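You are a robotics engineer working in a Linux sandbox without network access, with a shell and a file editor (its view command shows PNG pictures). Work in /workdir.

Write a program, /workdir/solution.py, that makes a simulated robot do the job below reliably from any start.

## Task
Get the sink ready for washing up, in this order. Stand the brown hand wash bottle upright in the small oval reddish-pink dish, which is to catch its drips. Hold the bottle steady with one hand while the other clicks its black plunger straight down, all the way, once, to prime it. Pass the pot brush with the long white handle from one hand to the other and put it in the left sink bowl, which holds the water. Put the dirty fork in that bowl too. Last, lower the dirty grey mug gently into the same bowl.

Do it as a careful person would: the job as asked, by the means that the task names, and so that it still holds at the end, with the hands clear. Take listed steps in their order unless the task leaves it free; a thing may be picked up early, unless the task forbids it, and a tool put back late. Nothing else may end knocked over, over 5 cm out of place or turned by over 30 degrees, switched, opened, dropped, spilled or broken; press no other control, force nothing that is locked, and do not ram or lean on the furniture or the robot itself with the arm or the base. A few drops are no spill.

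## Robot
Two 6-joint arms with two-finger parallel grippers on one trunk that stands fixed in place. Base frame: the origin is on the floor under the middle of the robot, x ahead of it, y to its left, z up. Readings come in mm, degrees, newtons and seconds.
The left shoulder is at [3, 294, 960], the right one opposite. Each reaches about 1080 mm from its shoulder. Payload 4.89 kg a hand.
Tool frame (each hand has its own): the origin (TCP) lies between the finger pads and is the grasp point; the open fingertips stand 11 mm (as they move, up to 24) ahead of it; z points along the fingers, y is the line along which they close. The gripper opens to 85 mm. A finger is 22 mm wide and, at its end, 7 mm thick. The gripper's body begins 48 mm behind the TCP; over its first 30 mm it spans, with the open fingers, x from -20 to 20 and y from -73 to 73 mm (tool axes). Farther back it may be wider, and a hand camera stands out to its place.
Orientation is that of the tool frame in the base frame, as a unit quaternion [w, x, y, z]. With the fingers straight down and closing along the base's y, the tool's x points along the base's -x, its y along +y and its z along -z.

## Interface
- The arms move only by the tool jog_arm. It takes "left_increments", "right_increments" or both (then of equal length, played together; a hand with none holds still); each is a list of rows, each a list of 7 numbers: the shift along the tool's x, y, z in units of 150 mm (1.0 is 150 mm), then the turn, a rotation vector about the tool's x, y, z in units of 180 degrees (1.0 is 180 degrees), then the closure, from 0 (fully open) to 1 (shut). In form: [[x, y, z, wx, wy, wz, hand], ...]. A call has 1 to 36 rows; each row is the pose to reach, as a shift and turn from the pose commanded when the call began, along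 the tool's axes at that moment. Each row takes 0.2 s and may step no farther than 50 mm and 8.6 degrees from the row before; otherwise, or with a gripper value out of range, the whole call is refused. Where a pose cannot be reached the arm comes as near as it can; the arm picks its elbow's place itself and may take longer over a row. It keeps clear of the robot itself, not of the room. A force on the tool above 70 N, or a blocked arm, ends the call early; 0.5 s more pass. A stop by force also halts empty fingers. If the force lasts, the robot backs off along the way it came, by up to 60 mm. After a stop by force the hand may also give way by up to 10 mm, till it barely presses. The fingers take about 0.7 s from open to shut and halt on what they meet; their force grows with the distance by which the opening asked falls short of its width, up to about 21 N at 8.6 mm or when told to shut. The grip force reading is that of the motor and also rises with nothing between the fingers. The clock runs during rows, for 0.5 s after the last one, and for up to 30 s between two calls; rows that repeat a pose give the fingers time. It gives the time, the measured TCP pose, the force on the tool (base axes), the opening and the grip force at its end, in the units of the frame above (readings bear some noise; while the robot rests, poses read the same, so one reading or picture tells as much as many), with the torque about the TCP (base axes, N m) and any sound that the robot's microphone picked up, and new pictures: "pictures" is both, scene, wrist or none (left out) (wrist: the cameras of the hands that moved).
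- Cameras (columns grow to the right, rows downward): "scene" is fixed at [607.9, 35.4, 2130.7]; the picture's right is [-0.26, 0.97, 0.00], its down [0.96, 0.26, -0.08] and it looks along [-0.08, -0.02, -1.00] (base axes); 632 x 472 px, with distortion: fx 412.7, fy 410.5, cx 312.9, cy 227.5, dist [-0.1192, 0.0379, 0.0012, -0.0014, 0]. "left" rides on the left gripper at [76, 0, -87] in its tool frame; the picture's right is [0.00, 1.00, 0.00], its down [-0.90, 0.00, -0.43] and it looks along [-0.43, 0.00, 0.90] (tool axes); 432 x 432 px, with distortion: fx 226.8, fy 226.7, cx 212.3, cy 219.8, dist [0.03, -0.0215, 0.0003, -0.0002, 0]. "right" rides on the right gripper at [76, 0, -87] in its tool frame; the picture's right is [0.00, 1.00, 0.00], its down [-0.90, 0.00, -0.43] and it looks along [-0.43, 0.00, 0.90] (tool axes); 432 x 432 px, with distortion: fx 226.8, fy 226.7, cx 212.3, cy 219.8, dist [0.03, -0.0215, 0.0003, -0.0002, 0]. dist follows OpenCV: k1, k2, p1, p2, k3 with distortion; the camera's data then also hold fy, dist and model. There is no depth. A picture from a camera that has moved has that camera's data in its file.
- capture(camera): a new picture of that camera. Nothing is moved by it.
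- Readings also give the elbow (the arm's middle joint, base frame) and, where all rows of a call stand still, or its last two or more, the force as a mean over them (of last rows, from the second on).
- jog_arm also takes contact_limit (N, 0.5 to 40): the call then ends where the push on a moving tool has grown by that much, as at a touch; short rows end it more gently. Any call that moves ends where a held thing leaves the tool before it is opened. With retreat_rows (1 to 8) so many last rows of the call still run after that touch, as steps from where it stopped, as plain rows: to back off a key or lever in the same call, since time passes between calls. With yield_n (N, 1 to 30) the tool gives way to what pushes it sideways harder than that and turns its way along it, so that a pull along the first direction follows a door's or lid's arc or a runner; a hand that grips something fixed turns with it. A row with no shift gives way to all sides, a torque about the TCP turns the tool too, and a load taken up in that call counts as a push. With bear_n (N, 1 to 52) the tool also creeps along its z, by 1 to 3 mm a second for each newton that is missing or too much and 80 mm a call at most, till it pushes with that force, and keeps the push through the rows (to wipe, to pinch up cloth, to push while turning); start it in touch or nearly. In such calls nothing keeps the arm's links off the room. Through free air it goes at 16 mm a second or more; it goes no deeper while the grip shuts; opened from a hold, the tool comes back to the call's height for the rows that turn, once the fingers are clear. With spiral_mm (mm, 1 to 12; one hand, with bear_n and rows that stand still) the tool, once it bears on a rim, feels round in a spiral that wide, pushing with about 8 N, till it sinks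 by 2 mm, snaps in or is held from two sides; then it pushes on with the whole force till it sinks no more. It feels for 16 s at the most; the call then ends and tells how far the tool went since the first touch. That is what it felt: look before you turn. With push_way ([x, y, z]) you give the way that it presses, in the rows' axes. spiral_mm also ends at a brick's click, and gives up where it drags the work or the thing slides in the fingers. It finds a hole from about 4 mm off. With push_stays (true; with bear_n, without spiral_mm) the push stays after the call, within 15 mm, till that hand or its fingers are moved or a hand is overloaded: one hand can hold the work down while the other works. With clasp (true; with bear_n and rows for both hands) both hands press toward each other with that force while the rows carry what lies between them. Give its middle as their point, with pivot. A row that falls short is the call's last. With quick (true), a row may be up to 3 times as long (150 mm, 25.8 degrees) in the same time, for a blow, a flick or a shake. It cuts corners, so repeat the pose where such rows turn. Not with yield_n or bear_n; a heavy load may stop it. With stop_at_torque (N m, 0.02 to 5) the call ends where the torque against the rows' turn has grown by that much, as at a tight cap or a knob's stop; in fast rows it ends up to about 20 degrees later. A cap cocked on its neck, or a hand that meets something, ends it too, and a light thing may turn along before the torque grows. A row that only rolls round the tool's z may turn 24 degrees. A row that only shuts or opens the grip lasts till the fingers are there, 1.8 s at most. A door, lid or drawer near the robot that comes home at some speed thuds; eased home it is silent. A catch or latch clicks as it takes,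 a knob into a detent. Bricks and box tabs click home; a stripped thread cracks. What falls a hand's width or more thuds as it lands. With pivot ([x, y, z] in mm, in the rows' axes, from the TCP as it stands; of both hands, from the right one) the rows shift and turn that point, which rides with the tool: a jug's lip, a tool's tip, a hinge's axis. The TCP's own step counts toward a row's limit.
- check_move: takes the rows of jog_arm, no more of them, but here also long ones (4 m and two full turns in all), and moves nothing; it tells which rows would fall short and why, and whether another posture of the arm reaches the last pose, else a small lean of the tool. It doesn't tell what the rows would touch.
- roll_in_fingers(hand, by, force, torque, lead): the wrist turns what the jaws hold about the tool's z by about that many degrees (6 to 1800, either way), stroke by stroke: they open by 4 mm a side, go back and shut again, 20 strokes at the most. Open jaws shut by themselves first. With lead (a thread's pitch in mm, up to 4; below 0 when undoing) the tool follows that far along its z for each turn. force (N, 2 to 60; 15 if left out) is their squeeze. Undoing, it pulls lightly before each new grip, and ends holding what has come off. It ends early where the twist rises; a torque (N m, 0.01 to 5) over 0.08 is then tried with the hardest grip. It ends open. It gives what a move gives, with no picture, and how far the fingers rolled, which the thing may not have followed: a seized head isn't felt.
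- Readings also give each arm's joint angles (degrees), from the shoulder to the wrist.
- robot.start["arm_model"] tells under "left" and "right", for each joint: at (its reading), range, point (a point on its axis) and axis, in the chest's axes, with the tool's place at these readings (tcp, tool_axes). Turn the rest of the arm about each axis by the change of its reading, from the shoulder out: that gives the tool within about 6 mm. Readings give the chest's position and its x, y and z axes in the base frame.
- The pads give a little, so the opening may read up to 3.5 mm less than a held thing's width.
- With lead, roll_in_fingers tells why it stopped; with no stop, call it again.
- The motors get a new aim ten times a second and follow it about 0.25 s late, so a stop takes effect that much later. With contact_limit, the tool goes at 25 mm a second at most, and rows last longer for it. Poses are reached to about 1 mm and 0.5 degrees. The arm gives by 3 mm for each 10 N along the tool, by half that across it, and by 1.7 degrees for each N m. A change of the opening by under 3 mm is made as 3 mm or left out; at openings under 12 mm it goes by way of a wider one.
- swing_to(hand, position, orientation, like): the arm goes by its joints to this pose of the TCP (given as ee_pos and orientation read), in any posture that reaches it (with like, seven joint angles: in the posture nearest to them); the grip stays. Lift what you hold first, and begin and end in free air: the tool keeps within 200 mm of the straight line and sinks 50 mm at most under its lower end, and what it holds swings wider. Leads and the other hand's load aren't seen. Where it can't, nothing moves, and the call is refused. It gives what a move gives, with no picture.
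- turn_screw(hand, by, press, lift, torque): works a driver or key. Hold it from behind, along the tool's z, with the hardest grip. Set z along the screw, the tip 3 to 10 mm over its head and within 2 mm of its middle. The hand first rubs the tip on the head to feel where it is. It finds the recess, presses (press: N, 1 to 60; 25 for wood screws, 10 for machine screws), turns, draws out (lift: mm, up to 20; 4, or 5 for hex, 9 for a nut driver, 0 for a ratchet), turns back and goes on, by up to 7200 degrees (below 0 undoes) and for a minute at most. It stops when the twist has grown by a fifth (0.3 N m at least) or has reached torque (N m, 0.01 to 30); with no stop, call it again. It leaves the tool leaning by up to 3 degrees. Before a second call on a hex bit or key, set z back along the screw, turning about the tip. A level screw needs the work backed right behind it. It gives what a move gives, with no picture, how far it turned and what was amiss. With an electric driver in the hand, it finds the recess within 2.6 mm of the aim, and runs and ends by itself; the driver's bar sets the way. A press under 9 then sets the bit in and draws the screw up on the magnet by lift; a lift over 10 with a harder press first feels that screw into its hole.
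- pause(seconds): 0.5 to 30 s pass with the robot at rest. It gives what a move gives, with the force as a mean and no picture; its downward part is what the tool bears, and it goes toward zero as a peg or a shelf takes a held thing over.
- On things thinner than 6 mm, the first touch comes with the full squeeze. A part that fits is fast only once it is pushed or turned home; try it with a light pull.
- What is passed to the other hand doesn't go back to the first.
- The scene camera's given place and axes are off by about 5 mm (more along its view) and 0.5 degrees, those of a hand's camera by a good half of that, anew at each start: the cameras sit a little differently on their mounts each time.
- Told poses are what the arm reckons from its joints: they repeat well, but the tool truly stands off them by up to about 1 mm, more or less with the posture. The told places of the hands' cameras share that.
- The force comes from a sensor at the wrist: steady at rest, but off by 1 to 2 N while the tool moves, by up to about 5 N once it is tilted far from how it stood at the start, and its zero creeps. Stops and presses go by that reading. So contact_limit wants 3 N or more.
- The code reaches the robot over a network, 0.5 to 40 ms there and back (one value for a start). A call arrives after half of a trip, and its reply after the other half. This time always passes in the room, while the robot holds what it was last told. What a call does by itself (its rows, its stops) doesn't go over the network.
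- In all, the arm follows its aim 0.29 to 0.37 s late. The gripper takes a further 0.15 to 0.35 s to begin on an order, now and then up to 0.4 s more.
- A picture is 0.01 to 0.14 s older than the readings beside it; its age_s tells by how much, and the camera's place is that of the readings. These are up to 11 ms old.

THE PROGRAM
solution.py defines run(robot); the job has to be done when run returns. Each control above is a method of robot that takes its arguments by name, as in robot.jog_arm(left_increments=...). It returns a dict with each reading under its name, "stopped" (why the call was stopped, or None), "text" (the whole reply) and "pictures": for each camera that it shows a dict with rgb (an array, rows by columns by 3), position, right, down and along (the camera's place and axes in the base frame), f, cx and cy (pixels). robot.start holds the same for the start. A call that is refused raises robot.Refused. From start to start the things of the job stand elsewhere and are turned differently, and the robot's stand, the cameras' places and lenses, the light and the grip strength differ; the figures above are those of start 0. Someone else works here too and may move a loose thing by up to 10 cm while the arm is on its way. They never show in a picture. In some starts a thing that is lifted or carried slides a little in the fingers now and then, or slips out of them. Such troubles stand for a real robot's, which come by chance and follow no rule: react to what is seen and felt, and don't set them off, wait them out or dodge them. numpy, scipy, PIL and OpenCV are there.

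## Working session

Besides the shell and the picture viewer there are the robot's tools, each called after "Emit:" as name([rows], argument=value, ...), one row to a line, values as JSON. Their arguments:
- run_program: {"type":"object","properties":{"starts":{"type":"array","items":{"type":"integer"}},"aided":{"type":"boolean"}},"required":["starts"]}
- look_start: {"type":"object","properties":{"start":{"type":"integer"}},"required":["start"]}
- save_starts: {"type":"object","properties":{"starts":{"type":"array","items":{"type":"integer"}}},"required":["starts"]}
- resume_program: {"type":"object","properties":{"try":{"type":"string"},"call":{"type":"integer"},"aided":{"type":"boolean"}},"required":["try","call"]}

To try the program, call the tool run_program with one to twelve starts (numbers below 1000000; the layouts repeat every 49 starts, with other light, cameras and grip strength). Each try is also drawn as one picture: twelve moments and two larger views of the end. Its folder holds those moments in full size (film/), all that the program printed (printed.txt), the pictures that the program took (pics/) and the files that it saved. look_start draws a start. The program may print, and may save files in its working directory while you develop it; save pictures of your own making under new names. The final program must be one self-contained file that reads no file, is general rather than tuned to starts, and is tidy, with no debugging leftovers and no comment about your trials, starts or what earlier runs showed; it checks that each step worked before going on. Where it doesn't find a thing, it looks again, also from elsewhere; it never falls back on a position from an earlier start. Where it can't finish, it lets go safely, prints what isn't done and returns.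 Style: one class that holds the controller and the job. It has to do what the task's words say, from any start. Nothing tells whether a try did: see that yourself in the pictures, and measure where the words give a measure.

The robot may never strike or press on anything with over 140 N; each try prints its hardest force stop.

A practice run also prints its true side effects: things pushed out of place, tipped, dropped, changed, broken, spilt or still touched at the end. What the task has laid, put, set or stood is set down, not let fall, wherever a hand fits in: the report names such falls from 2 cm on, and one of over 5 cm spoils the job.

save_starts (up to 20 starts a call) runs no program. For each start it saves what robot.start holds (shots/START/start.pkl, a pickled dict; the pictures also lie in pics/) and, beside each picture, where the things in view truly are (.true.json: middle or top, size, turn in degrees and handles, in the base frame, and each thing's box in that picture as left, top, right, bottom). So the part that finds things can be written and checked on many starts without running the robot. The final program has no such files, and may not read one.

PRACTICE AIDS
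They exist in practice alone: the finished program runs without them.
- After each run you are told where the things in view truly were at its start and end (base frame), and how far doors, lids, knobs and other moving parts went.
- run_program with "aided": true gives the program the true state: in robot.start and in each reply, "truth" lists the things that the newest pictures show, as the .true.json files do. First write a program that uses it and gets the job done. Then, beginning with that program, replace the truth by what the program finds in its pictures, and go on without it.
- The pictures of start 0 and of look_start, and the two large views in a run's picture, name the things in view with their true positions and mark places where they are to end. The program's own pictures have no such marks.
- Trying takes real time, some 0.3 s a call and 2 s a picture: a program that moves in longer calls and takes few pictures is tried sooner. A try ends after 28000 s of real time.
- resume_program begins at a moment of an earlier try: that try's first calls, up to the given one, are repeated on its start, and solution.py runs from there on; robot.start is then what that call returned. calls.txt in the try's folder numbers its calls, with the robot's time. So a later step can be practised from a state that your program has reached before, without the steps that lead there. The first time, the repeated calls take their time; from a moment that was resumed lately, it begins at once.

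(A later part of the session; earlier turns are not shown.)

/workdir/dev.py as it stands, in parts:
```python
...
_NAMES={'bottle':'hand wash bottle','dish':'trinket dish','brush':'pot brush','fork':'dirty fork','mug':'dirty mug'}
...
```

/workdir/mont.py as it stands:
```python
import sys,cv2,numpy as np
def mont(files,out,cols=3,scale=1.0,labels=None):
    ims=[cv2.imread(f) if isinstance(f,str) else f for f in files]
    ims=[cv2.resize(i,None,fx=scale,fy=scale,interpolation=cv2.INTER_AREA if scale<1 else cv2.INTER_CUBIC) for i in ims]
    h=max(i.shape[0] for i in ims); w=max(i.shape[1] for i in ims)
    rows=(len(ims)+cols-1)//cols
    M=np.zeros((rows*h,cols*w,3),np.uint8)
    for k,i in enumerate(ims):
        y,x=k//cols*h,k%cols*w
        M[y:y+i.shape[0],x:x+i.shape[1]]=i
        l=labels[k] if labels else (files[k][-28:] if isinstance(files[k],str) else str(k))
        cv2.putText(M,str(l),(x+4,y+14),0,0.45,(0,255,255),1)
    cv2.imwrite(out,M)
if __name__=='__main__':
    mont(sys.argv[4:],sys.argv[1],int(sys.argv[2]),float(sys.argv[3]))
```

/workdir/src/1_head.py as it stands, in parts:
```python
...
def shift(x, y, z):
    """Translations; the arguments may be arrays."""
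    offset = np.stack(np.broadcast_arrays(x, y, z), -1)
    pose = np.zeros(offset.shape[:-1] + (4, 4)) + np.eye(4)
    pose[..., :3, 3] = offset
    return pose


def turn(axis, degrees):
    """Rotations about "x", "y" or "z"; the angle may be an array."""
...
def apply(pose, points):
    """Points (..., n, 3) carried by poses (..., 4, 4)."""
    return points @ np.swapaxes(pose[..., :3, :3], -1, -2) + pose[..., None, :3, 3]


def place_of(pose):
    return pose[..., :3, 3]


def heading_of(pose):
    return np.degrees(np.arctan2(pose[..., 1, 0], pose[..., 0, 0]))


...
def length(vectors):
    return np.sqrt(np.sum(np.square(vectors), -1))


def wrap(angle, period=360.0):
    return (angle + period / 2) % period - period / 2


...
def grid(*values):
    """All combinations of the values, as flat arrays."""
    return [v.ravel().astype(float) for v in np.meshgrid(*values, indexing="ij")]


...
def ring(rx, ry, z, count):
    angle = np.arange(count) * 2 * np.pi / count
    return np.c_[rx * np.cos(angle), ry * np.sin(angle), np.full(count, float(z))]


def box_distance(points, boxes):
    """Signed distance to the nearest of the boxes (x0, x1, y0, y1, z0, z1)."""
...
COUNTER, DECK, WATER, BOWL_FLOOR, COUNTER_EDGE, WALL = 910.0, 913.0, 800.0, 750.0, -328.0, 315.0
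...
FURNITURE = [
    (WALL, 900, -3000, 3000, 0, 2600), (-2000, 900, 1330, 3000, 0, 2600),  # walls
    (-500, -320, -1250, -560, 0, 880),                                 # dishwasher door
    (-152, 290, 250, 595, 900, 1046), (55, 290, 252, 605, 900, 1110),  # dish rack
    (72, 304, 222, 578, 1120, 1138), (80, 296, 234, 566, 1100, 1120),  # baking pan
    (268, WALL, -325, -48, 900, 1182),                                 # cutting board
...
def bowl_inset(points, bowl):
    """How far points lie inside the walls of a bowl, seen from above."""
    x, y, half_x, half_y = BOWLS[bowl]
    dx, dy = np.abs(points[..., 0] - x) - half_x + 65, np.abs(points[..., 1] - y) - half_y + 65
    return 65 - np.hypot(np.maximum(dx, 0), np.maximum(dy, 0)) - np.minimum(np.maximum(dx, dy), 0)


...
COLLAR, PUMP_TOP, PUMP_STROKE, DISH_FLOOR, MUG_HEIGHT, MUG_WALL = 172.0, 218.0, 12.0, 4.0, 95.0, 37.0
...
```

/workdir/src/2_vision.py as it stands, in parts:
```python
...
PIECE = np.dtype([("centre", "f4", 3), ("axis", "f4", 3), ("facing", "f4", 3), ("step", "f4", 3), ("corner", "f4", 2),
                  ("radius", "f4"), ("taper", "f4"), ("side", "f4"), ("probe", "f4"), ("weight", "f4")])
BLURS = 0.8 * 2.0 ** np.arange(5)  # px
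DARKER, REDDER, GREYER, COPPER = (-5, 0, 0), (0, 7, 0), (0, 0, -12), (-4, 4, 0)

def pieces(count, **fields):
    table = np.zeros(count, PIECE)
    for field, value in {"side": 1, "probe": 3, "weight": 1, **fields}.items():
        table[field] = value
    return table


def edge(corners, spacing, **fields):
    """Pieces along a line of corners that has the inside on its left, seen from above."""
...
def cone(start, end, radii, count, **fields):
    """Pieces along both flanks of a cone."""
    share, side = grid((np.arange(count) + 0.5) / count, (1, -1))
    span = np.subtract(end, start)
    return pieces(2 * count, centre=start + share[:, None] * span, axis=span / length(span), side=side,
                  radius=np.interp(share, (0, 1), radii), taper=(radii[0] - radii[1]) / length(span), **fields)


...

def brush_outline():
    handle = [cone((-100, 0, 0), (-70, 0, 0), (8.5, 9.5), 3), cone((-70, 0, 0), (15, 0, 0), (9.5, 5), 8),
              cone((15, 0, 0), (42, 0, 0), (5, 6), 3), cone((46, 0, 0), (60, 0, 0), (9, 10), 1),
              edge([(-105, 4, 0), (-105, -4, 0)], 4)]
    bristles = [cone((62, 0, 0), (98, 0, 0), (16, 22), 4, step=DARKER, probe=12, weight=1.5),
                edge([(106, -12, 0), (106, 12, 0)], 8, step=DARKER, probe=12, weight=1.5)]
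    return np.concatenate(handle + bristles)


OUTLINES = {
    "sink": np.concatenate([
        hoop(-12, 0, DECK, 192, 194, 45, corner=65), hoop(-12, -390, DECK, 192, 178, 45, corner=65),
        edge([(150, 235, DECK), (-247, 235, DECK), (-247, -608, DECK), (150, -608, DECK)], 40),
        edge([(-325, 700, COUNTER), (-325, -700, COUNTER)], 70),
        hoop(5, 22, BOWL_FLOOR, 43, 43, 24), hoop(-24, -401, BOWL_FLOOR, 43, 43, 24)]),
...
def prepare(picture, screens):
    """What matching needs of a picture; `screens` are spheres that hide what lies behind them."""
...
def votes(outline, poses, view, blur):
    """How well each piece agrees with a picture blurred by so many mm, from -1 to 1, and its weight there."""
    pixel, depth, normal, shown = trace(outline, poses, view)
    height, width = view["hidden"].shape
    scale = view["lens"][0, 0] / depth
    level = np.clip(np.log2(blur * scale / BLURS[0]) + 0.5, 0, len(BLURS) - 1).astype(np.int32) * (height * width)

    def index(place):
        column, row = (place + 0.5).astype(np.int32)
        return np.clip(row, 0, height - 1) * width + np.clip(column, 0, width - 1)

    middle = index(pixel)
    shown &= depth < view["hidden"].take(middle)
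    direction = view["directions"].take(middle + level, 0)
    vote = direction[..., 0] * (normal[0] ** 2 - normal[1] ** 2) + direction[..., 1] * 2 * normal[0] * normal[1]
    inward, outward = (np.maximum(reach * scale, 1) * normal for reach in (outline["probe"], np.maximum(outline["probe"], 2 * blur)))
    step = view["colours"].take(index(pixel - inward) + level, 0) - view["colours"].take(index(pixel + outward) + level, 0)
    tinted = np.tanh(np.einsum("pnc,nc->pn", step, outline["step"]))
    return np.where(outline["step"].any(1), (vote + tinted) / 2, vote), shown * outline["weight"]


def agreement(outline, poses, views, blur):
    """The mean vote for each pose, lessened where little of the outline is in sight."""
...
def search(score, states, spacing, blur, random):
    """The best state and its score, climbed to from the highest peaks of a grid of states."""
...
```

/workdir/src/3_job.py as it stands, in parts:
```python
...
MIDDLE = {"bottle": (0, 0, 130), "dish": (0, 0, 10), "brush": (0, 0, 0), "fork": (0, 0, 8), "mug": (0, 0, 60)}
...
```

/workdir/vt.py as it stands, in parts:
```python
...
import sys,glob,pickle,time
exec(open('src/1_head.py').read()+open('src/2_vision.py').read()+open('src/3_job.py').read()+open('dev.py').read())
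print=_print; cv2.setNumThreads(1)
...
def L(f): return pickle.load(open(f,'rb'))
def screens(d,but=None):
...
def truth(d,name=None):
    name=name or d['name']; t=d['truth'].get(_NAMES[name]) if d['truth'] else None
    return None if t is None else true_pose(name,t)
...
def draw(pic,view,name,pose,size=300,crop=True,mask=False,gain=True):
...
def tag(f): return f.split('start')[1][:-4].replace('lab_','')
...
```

View /workdir/v/a.png

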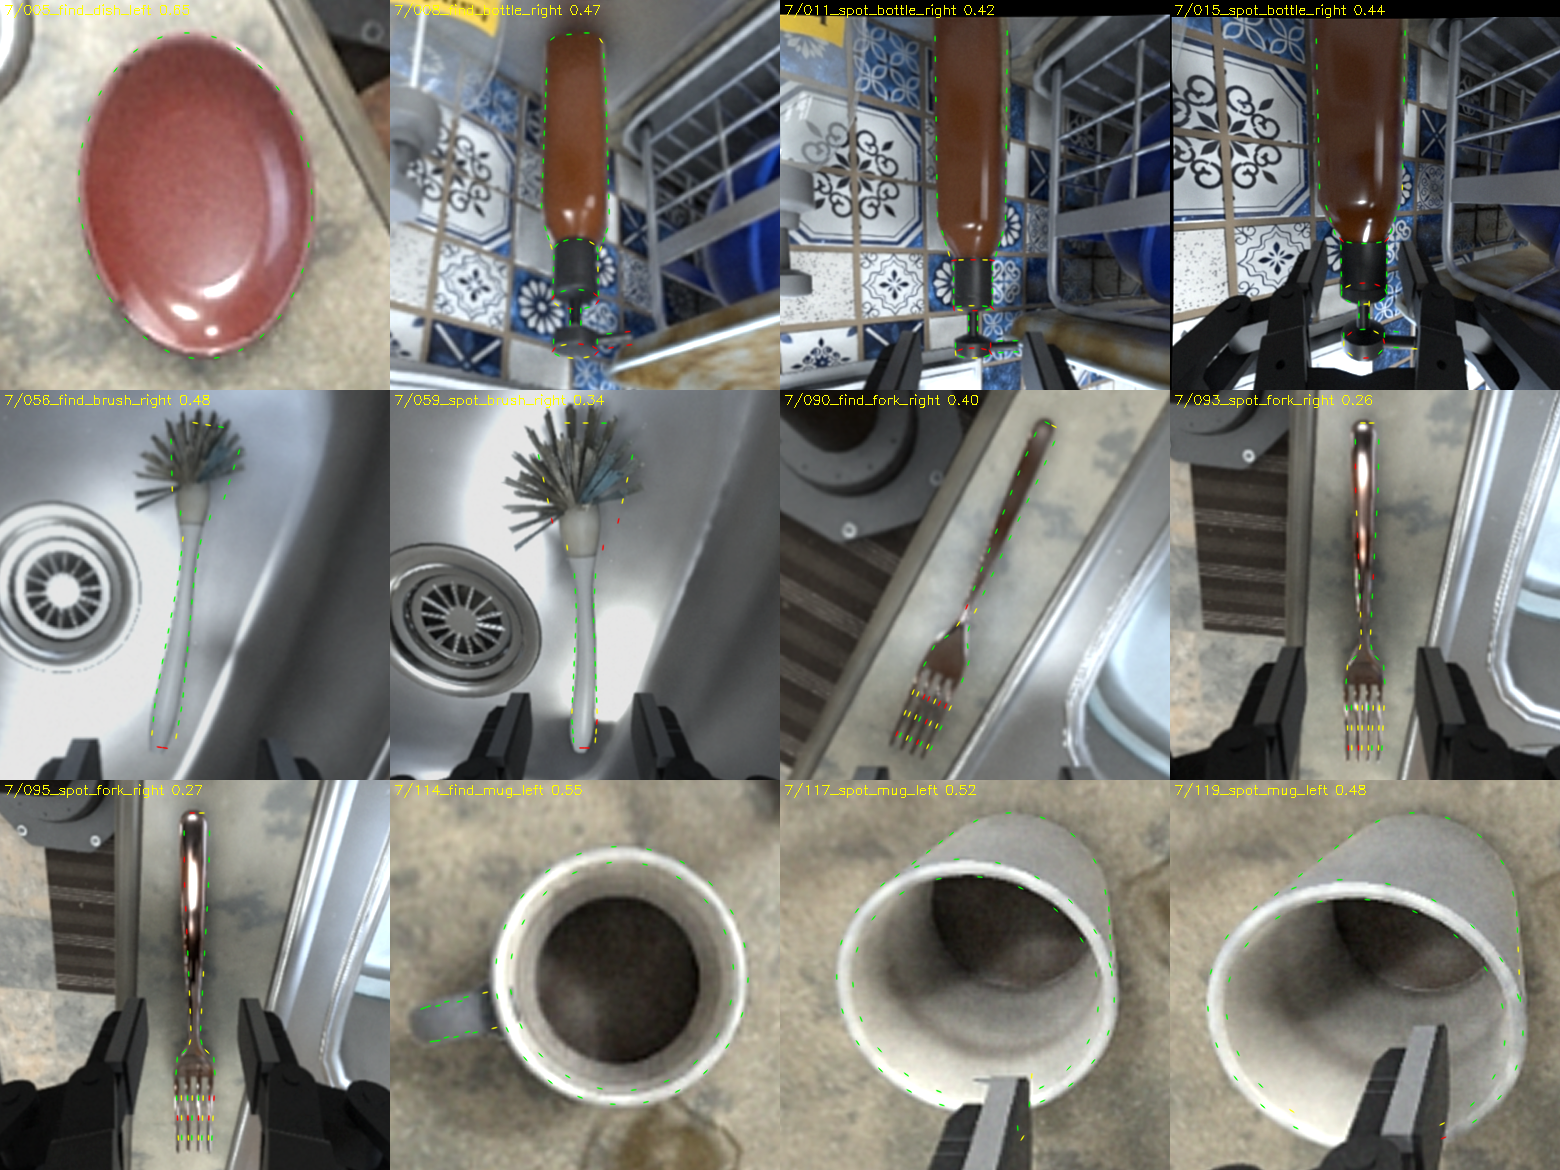

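```bash
cd /workdir && python3 - <<'EOF'
s=open('src/2_vision.py').read()
s=s.replace('''("radius", "f4"), ("taper", "f4"), ("side", "f4"), ("probe", "f4"), ("weight", "f4")])''','''("radius", "f4"), ("taper", "f4"), ("side", "f4"), ("probe", "f4"), ("weight", "f4"), ("tint", "f4")])''')
s=s.replace('''{"side": 1, "probe": 3, "weight": 1, **fields}''','''{"side": 1, "probe": 3, "weight": 1, "tint": 0.5 * ("step" in fields), **fields}''')
s=s.replace('''    return np.where(outline["step"].any(1), (vote + tinted) / 2, vote), shown * outline["weight"]''','''    return vote + outline["tint"] * (tinted - vote), shown * outline["weight"]''')
a=s.index("def brush_outline"); b=s.index("OUTLINES = {")
s=s[:a]+'''def brush_outline():
    handle = [cone((-104, 0, 0), (-70, 0, 0), (7.5, 9), 3), cone((-70, 0, 0), (15, 0, 0), (8.5, 5), 8),
              cone((15, 0, 0), (40, 0, 0), (5, 6), 3), cone((42, 0, 0), (60, 0, 0), (7.5, 9), 2),
              edge([(-108, 4, 0), (-108, -4, 0)], 4)]
    fan = ring(1, 1, 0, 18)[np.arange(-4, 5)]
    bristles = [edge([(62, 0, 0) + 22 * way, (62, 0, 0) + 40 * way], 9, weight=0.5) for way in fan]
    head = edge((68, 0, 0) + 32 * fan, 10, step=DARKER, probe=15, tint=1, weight=1.2)
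    return np.concatenate(handle + bristles + [head])


'''+s[b:]
s+='''

def surface_height(x, y):
    """The height of the bare counter, sink deck or bowl floor; NaN where nothing can lie."""
    points = np.stack([x, y, np.full_like(x, DECK + 8)], -1)
    inset = np.maximum(bowl_inset(points, "left"), bowl_inset(points, "right"))
    height = np.where(inset > 0, BOWL_FLOOR, np.where((x > -247) & (y > -610) & (y < 237), DECK, COUNTER))
    return np.where((x > COUNTER_EDGE - 10) & (box_distance(points, FURNITURE) > 0), height, np.nan)


def lying(name, states, dish=None):
    """Poses in the sink frame of a thing at rest at (x, y, yaw); the bottle may stand in a dish at (x, y)."""
    x, y, yaw = states.T
    z = surface_height(x, y)
    if name == "brush":
        z = np.where(bowl_inset(states, "left") > 0, WATER, z + 14)
    if name == "bottle" and dish is not None:
        z = z + DISH_FLOOR * (length(states[:, :2] - dish[:2]) < 30)
    return shift(x, y, np.nan_to_num(z, nan=-1e5)) @ turn("z", yaw)


def locate(name, views, sink, middle, reach, random, last=None, dish=None):
    """The pose of a thing at rest within reach of a point of the sink frame, and how well it matches."""
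    outline, (step, twist, period) = OUTLINES[name], SEARCH_STEPS[name]
    offsets = np.arange(-reach, reach + 1, step)
    x, y = grid(middle[0] + offsets, middle[1] + offsets)
    places = np.c_[x, y, 0 * x][np.hypot(x - middle[0], y - middle[1]) <= reach]
    centres = sink @ lying(name, places, dish) @ shift(*MIDDLE[name])
    places = places[np.any([in_frame(place_of(centres), view) for view in views], 0)]
    if not len(places):
        return None, 0.0
    states = (places[:, None] + np.arange(0, period, twist)[:, None] * [0, 0, 1]).reshape(-1, 3)

    def score(states, blur):
        value = agreement(outline, sink @ lying(name, states, dish), views, blur)
        if last is not None:
            value += 0.015 * np.exp(-(length(states[:, :2] - place_of(last)[:2]) / 15) ** 2)
            value += 0.015 * np.exp(-(wrap(states[:, 2] - heading_of(last), period) / 15) ** 2)
        return value

    state, value = search(score, states, (step, step, twist), 0.55 * step, random)
    return sink @ lying(name, state[None], dish)[0], value


def in_frame(points, view):
    """Whether points lie in a picture or just outside it."""
    x, y, z = (apply(np.linalg.inv(view["camera"]), points) @ view["lens"].T).T
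    height, width = view["hidden"].shape
    return (z > 20) & (np.abs(x / z / width - 0.5) < 0.6) & (np.abs(y / z / height - 0.5) < 0.6)
'''
s=s.replace('''DARKER, REDDER''','''SEARCH_STEPS = {"bottle": (8, 45, 360), "dish": (8, 30, 180), "brush": (7, 8, 360), "fork": (6, 6, 360),
                "mug": (7, 20, 360)}  # mm, degrees, and the turn after which the thing looks the same
DARKER, REDDER''',1)
open('src/2_vision.py','w').write(s)
EOF
cat > ve.py <<'EOF'
# evaluate locate on labelled pictures: python3 ve.py name tags [reach] [maxn]
exec(open('vt.py').read().split("if __name__")[0])
import multiprocessing as mp, re
def kind(d,P):
    K=np.linalg.inv(d['sink'])@P; T=d['tools'].get(d['cam'])
    if d['name'] in ('brush','fork','mug') and bowl_inset(place_of(K),'left')>0: return 'bowl'
    if T is None: return 'scene'
    dist=length(np.array(d['pic']['position'])-apply(P,np.array([MIDDLE[d['name']]]))[0])
    pre='dish-' if d['name']=='bottle' and K[0,3]<0 or d['name']=='dish' and 'bottle' in d['things'] and d['things']['bottle'][0,3]<d['sink'][0,3] else ''
    return pre+('far' if dist>250 else 'mid' if dist>(150 if d['name']!='bottle' else 135) else 'near')
def one(f):
    d=L(f); name=d['name']; P=truth(d)
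    if P is None or d['truth'][_NAMES[name]]['tilt']>20: return None
    t=time.process_time(); v=prepare(d['pic'],screens(d,name)); K=np.linalg.inv(d['sink'])@P; R=np.random.default_rng(0)
    dish=place_of(np.linalg.inv(d['sink'])@d['things']['dish']) if 'dish' in d['things'] else None
    Q,s=locate(name,[v],d['sink'],place_of(K)[:2]+R.uniform(-3,3,2),REACH,R,None,dish)
    if Q is None: return None
    t=time.process_time()-t
    # best false: hide the true thing
    ag=agreement
    def ag2(o,poses,views,blur): return ag(o,poses,views,blur)-(length(place_of(poses-P)[:,:2])<(110 if name in('fork','brush') else 60))
    globals()['agreement']=ag2
    try: F,sf=locate(name,[v],d['sink'],place_of(K)[:2],REACH+40,R,None,dish) if FALSE else (P,0)
    finally: globals()['agreement']=ag
    E=np.linalg.inv(P)@Q
    return dict(f=f,kind=kind(d,P),e=place_of(E),yaw=wrap(heading_of(E),180 if name in('dish','bottle') else 360),s=s,sf=sf,t=t,Q=Q,F=F,st=ag(OUTLINES[name],P[None],[v],1.2)[0])
if __name__=='__main__':
    name=sys.argv[1]; REACH=int(sys.argv[2]); N=int(sys.argv[3]); FALSE=len(sys.argv)>4
    fs=sorted(f for tg in ('find','spot') for f in glob.glob(f'runs/0*/lab_*_{tg}_{name}_*'))
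    if len(fs)>N: fs=[fs[i] for i in sorted(np.random.default_rng(1).choice(len(fs),N,replace=False))]
    with mp.Pool(2) as p: res=[r for r in p.map(one,fs) if r]
    pickle.dump(res,open(f'v/res_{name}.pkl','wb'))
    bad=[]
    for k in sorted({r['kind'] for r in res}):
        R=[r for r in res if r['kind']==k]; ok=[r for r in R if length(r['e'][:2])<12 and (abs(r['yaw'])<15 or name in('bottle','mug','dish'))]; bad+=[r for r in R if not any(r is o for o in ok)]
        if not ok: print(k,len(R),'none ok'); continue
        e=np.array([r['e'] for r in ok]); s=np.array([r['s'] for r in ok]); sf=np.array([r['sf'] for r in R]); y=np.array([r['yaw'] for r in ok])
        print(f"{name} {k:10s} ok {len(ok)}/{len(R)} mean {e.mean(0)[:2]} sd {e.std(0)[:2]} max {np.abs(e).max(0)[:2]} yaw med {np.median(np.abs(y)):.1f} >20:{np.sum(np.abs(y)>20)} score min {s.min():.2f} med {np.median(s):.2f} | false med {np.median(sf):.2f} max {sf.max():.2f} t {np.mean([r['t'] for r in R]):.1f}")
    for r in bad[:8]: print('  bad',tag(r['f']),r['kind'],r['e'],round(r['yaw']),round(r['s'],2),'true',round(r['st'],2))
    ims=[];T=[]
    for r in (bad+sorted(res,key=lambda r:r['s']-r['sf']))[:12]:
        d=L(r['f']); v=prepare(d['pic'],screens(d,name)); ims.append(draw(d['pic'],v,name,r['Q'],260)); T.append(tag(r['f'])+' %.2f'%r['s'])
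    mont(ims,f'v/e_{name}.png',6,1,T)
EOF
for n in dish mug bottle; do timeout 280 python3 ve.py $n 130 90 f; done
```

```text
dish dish-far   ok 12/12 mean [ 0.  -1.8] sd [2.2 2. ] max [4.4 4.6] yaw med 5.0 >20:0 score min 0.56 med 0.60 | false med 0.25 max 0.45 t 0.1
dish far        ok 28/28 mean [-0.7  0.1] sd [2.5 2.6] max [7.4 6.6] yaw med 3.8 >20:0 score min 0.51 med 0.65 | false med 0.23 max 0.32 t 0.1
mug bowl       ok 9/9 mean [2.4 0.6] sd [2.3 2. ] max [7.  2.7] yaw med 2.4 >20:3 score min 0.40 med 0.46 | false med 0.37 max 0.41 t 0.2
mug far        ok 16/16 mean [ 1.6 -0.1] sd [2.4 1.7] max [6.1 3.4] yaw med 0.5 >20:0 score min 0.53 med 0.57 | false med 0.22 max 0.32 t 0.2
mug mid        ok 38/38 mean [0.7 0.6] sd [1.9 1.8] max [4.6 4.1] yaw med 36.0 >20:24 score min 0.38 med 0.49 | false med 0.23 max 0.30 t 0.2
mug near       ok 7/7 mean [1.1 0.7] sd [1.5 2.3] max [3.4 4. ] yaw med 38.1 >20:5 score min 0.41 med 0.45 | false med 0.21 max 0.30 t 0.2
bottle dish-far   ok 5/8 mean [-0.2 -0.5] sd [5.9 2.8] max [10.2  4.1] yaw med 47.2 >20:3 score min 0.40 med 0.46 | false med 0.24 max 0.34 t 0.2
bottle dish-mid   ok 23/36 mean [ 0.7 -1.2] sd [4.2 4.7] max [8.7 9.2] yaw med 2.9 >20:0 score min 0.36 med 0.47 | false med 0.30 max 0.38 t 0.2
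bottle dish-near  ok 4/6 mean [1.9 2.4] sd [6.  1.1] max [8.3 4.2] yaw med 4.8 >20:0 score min 0.44 med 0.46 | false med 0.28 max 0.34 t 0.2
bottle far        ok 10/10 mean [1.2 3.9] sd [4.4 4.3] max [ 8.4 10.1] yaw med 65.9 >20:9 score min 0.37 med 0.47 | false med 0.23 max 0.27 t 0.2
bottle mid        ok 17/24 mean [ 1.1 -2.3] sd [5.  4.7] max [ 9.3 11.3] yaw med 3.6 >20:2 score min 0.37 med 0.43 | false med 0.25 max 0.34 t 0.2
bottle near       ok 5/6 mean [1.3 1.8] sd [2.1 4.8] max [5.3 9.7] yaw med 3.3 >20:1 score min 0.38 med 0.43 | false med 0.28 max 0.37 t 0.2
  bad 13/032_spot_bottle_left dish-far [-13.3  -2.9   0. ] 6 0.41 true 0.33
  bad 15/037_spot_bottle_left dish-far [-18.3   0.8   0. ] -6 0.38 true 0.26
  bad 18/036_spot_bottle_left dish-far [13.1 -3.8  0. ] -3 0.38 true 0.32
  bad 2/024_spot_bottle_right dish-mid [  8.4 -18.1   0. ] -2 0.46 true 0.34
  bad 2/028_spot_bottle_right dish-mid [ 10.1 -11.3   0. ] 18 0.43 true 0.26
  bad 6/024_spot_bottle_right dish-mid [-4.9 12.3  0. ] -2 0.4 true 0.28
  bad 12/031_spot_bottle_right dish-mid [-26.6  14.9  -4. ] 20 0.42 true 0.22
  bad 12/036_spot_bottle_right dish-mid [-20.3   8.8   0. ] 10 0.44 true 0.26
```

```bash
cd /workdir && for n in fork brush; do timeout 280 python3 ve.py $n 130 90 f; done
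```

```text
fork bowl       ok 18/18 mean [-3.3  0.3] sd [2.7 2.6] max [8.5 4.4] yaw med 0.4 >20:0 score min 0.37 med 0.51 | false med 0.38 max 0.46 t 0.4
fork far        ok 16/17 mean [ 1.7 -0.2] sd [3.7 2.3] max [8.7 5.2] yaw med 0.3 >20:0 score min 0.45 med 0.56 | false med 0.39 max 0.45 t 0.4
fork mid        ok 29/41 mean [ 2. -1.] sd [3.9 2.4] max [10.7  4.6] yaw med 0.3 >20:0 score min 0.48 med 0.59 | false med 0.43 max 0.50 t 0.4
fork near       ok 8/13 mean [-0.7 -1.6] sd [5.3 2.5] max [11.1  4.6] yaw med 0.2 >20:0 score min 0.48 med 0.55 | false med 0.42 max 0.51 t 0.4
  bad 13/089_find_fork_right far [11.6 -5.4  1. ] 1 0.47 true 0.13
  bad 2/078_spot_fork_right mid [  53.4  118.2 -160. ] 169 0.45 true 0.24
  bad 2/080_spot_fork_right mid [  12.1  120.6 -160. ] -18 0.51 true 0.25
  bad 2/083_spot_fork_right mid [ -2.1 -28.3   0. ] -17 0.47 true 0.29
  bad 2/085_spot_fork_right mid [  49.    98.7 -160. ] -18 0.46 true 0.31
  bad 6/077_spot_fork_right mid [-85.1 -57.1   0. ] 174 0.43 true 0.25
  bad 6/079_spot_fork_right mid [-50.4 -57.6   0. ] 0 0.48 true 0.36
  bad 16/094_spot_fork_right mid [ -33.2   97.2 -160. ] -164 0.44 true 0.3
brush bowl       ok 25/30 mean [0.3 0.9] sd [4.5 2.3] max [9.5 4.8] yaw med 1.0 >20:0 score min 0.45 med 0.51 | false med 0.44 max 0.52 t 0.3
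brush far        ok 16/16 mean [-0.3 -1.2] sd [3.  1.8] max [4.9 3.6] yaw med 0.9 >20:0 score min 0.50 med 0.54 | false med 0.43 max 0.48 t 0.3
brush mid        ok 32/33 mean [ 3.3 -1.9] sd [2.6 2.1] max [7.8 5.6] yaw med 0.7 >20:0 score min 0.46 med 0.50 | false med 0.41 max 0.48 t 0.3
brush near       ok 5/11 mean [ 7.9 -3.1] sd [1.1 1.3] max [9.4 4.4] yaw med 0.3 >20:0 score min 0.42 med 0.44 | false med 0.38 max 0.41 t 0.3
  bad 12/100_spot_brush_left bowl [   7.  -123.5    4. ] -18 0.52 true 0.25
  bad 14/087_spot_brush_left bowl [-83.2  96.4   4. ] -158 0.51 true 0.41
  bad 14/135_spot_brush_left bowl [-90.7  92.9   2. ] -156 0.5 true 0.41
  bad 17/153_spot_brush_right bowl [12.2  8.9 25. ] -1 0.43 true 0.23
  bad 7/087_spot_brush_left bowl [-103.6   71.2    4. ] -154 0.53 true 0.42
  bad 1/067_spot_brush_right mid [-104.9  104.9    0. ] -73 0.45 true 0.4
  bad 1/069_spot_brush_right near [-119.4   44.7    0. ] -7 0.41 true 0.21
  bad 12/063_spot_brush_right near [-50.2 101.5   0. ] -49 0.38 true 0.25
```

```bash
cd /workdir && python3 -c "
import cv2,numpy as np
cv2.imwrite('v/a.png',np.vstack([cv2.imread('v/e_fork.png'),cv2.imread('v/e_brush.png')]))"
```

```text
(no output)
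```

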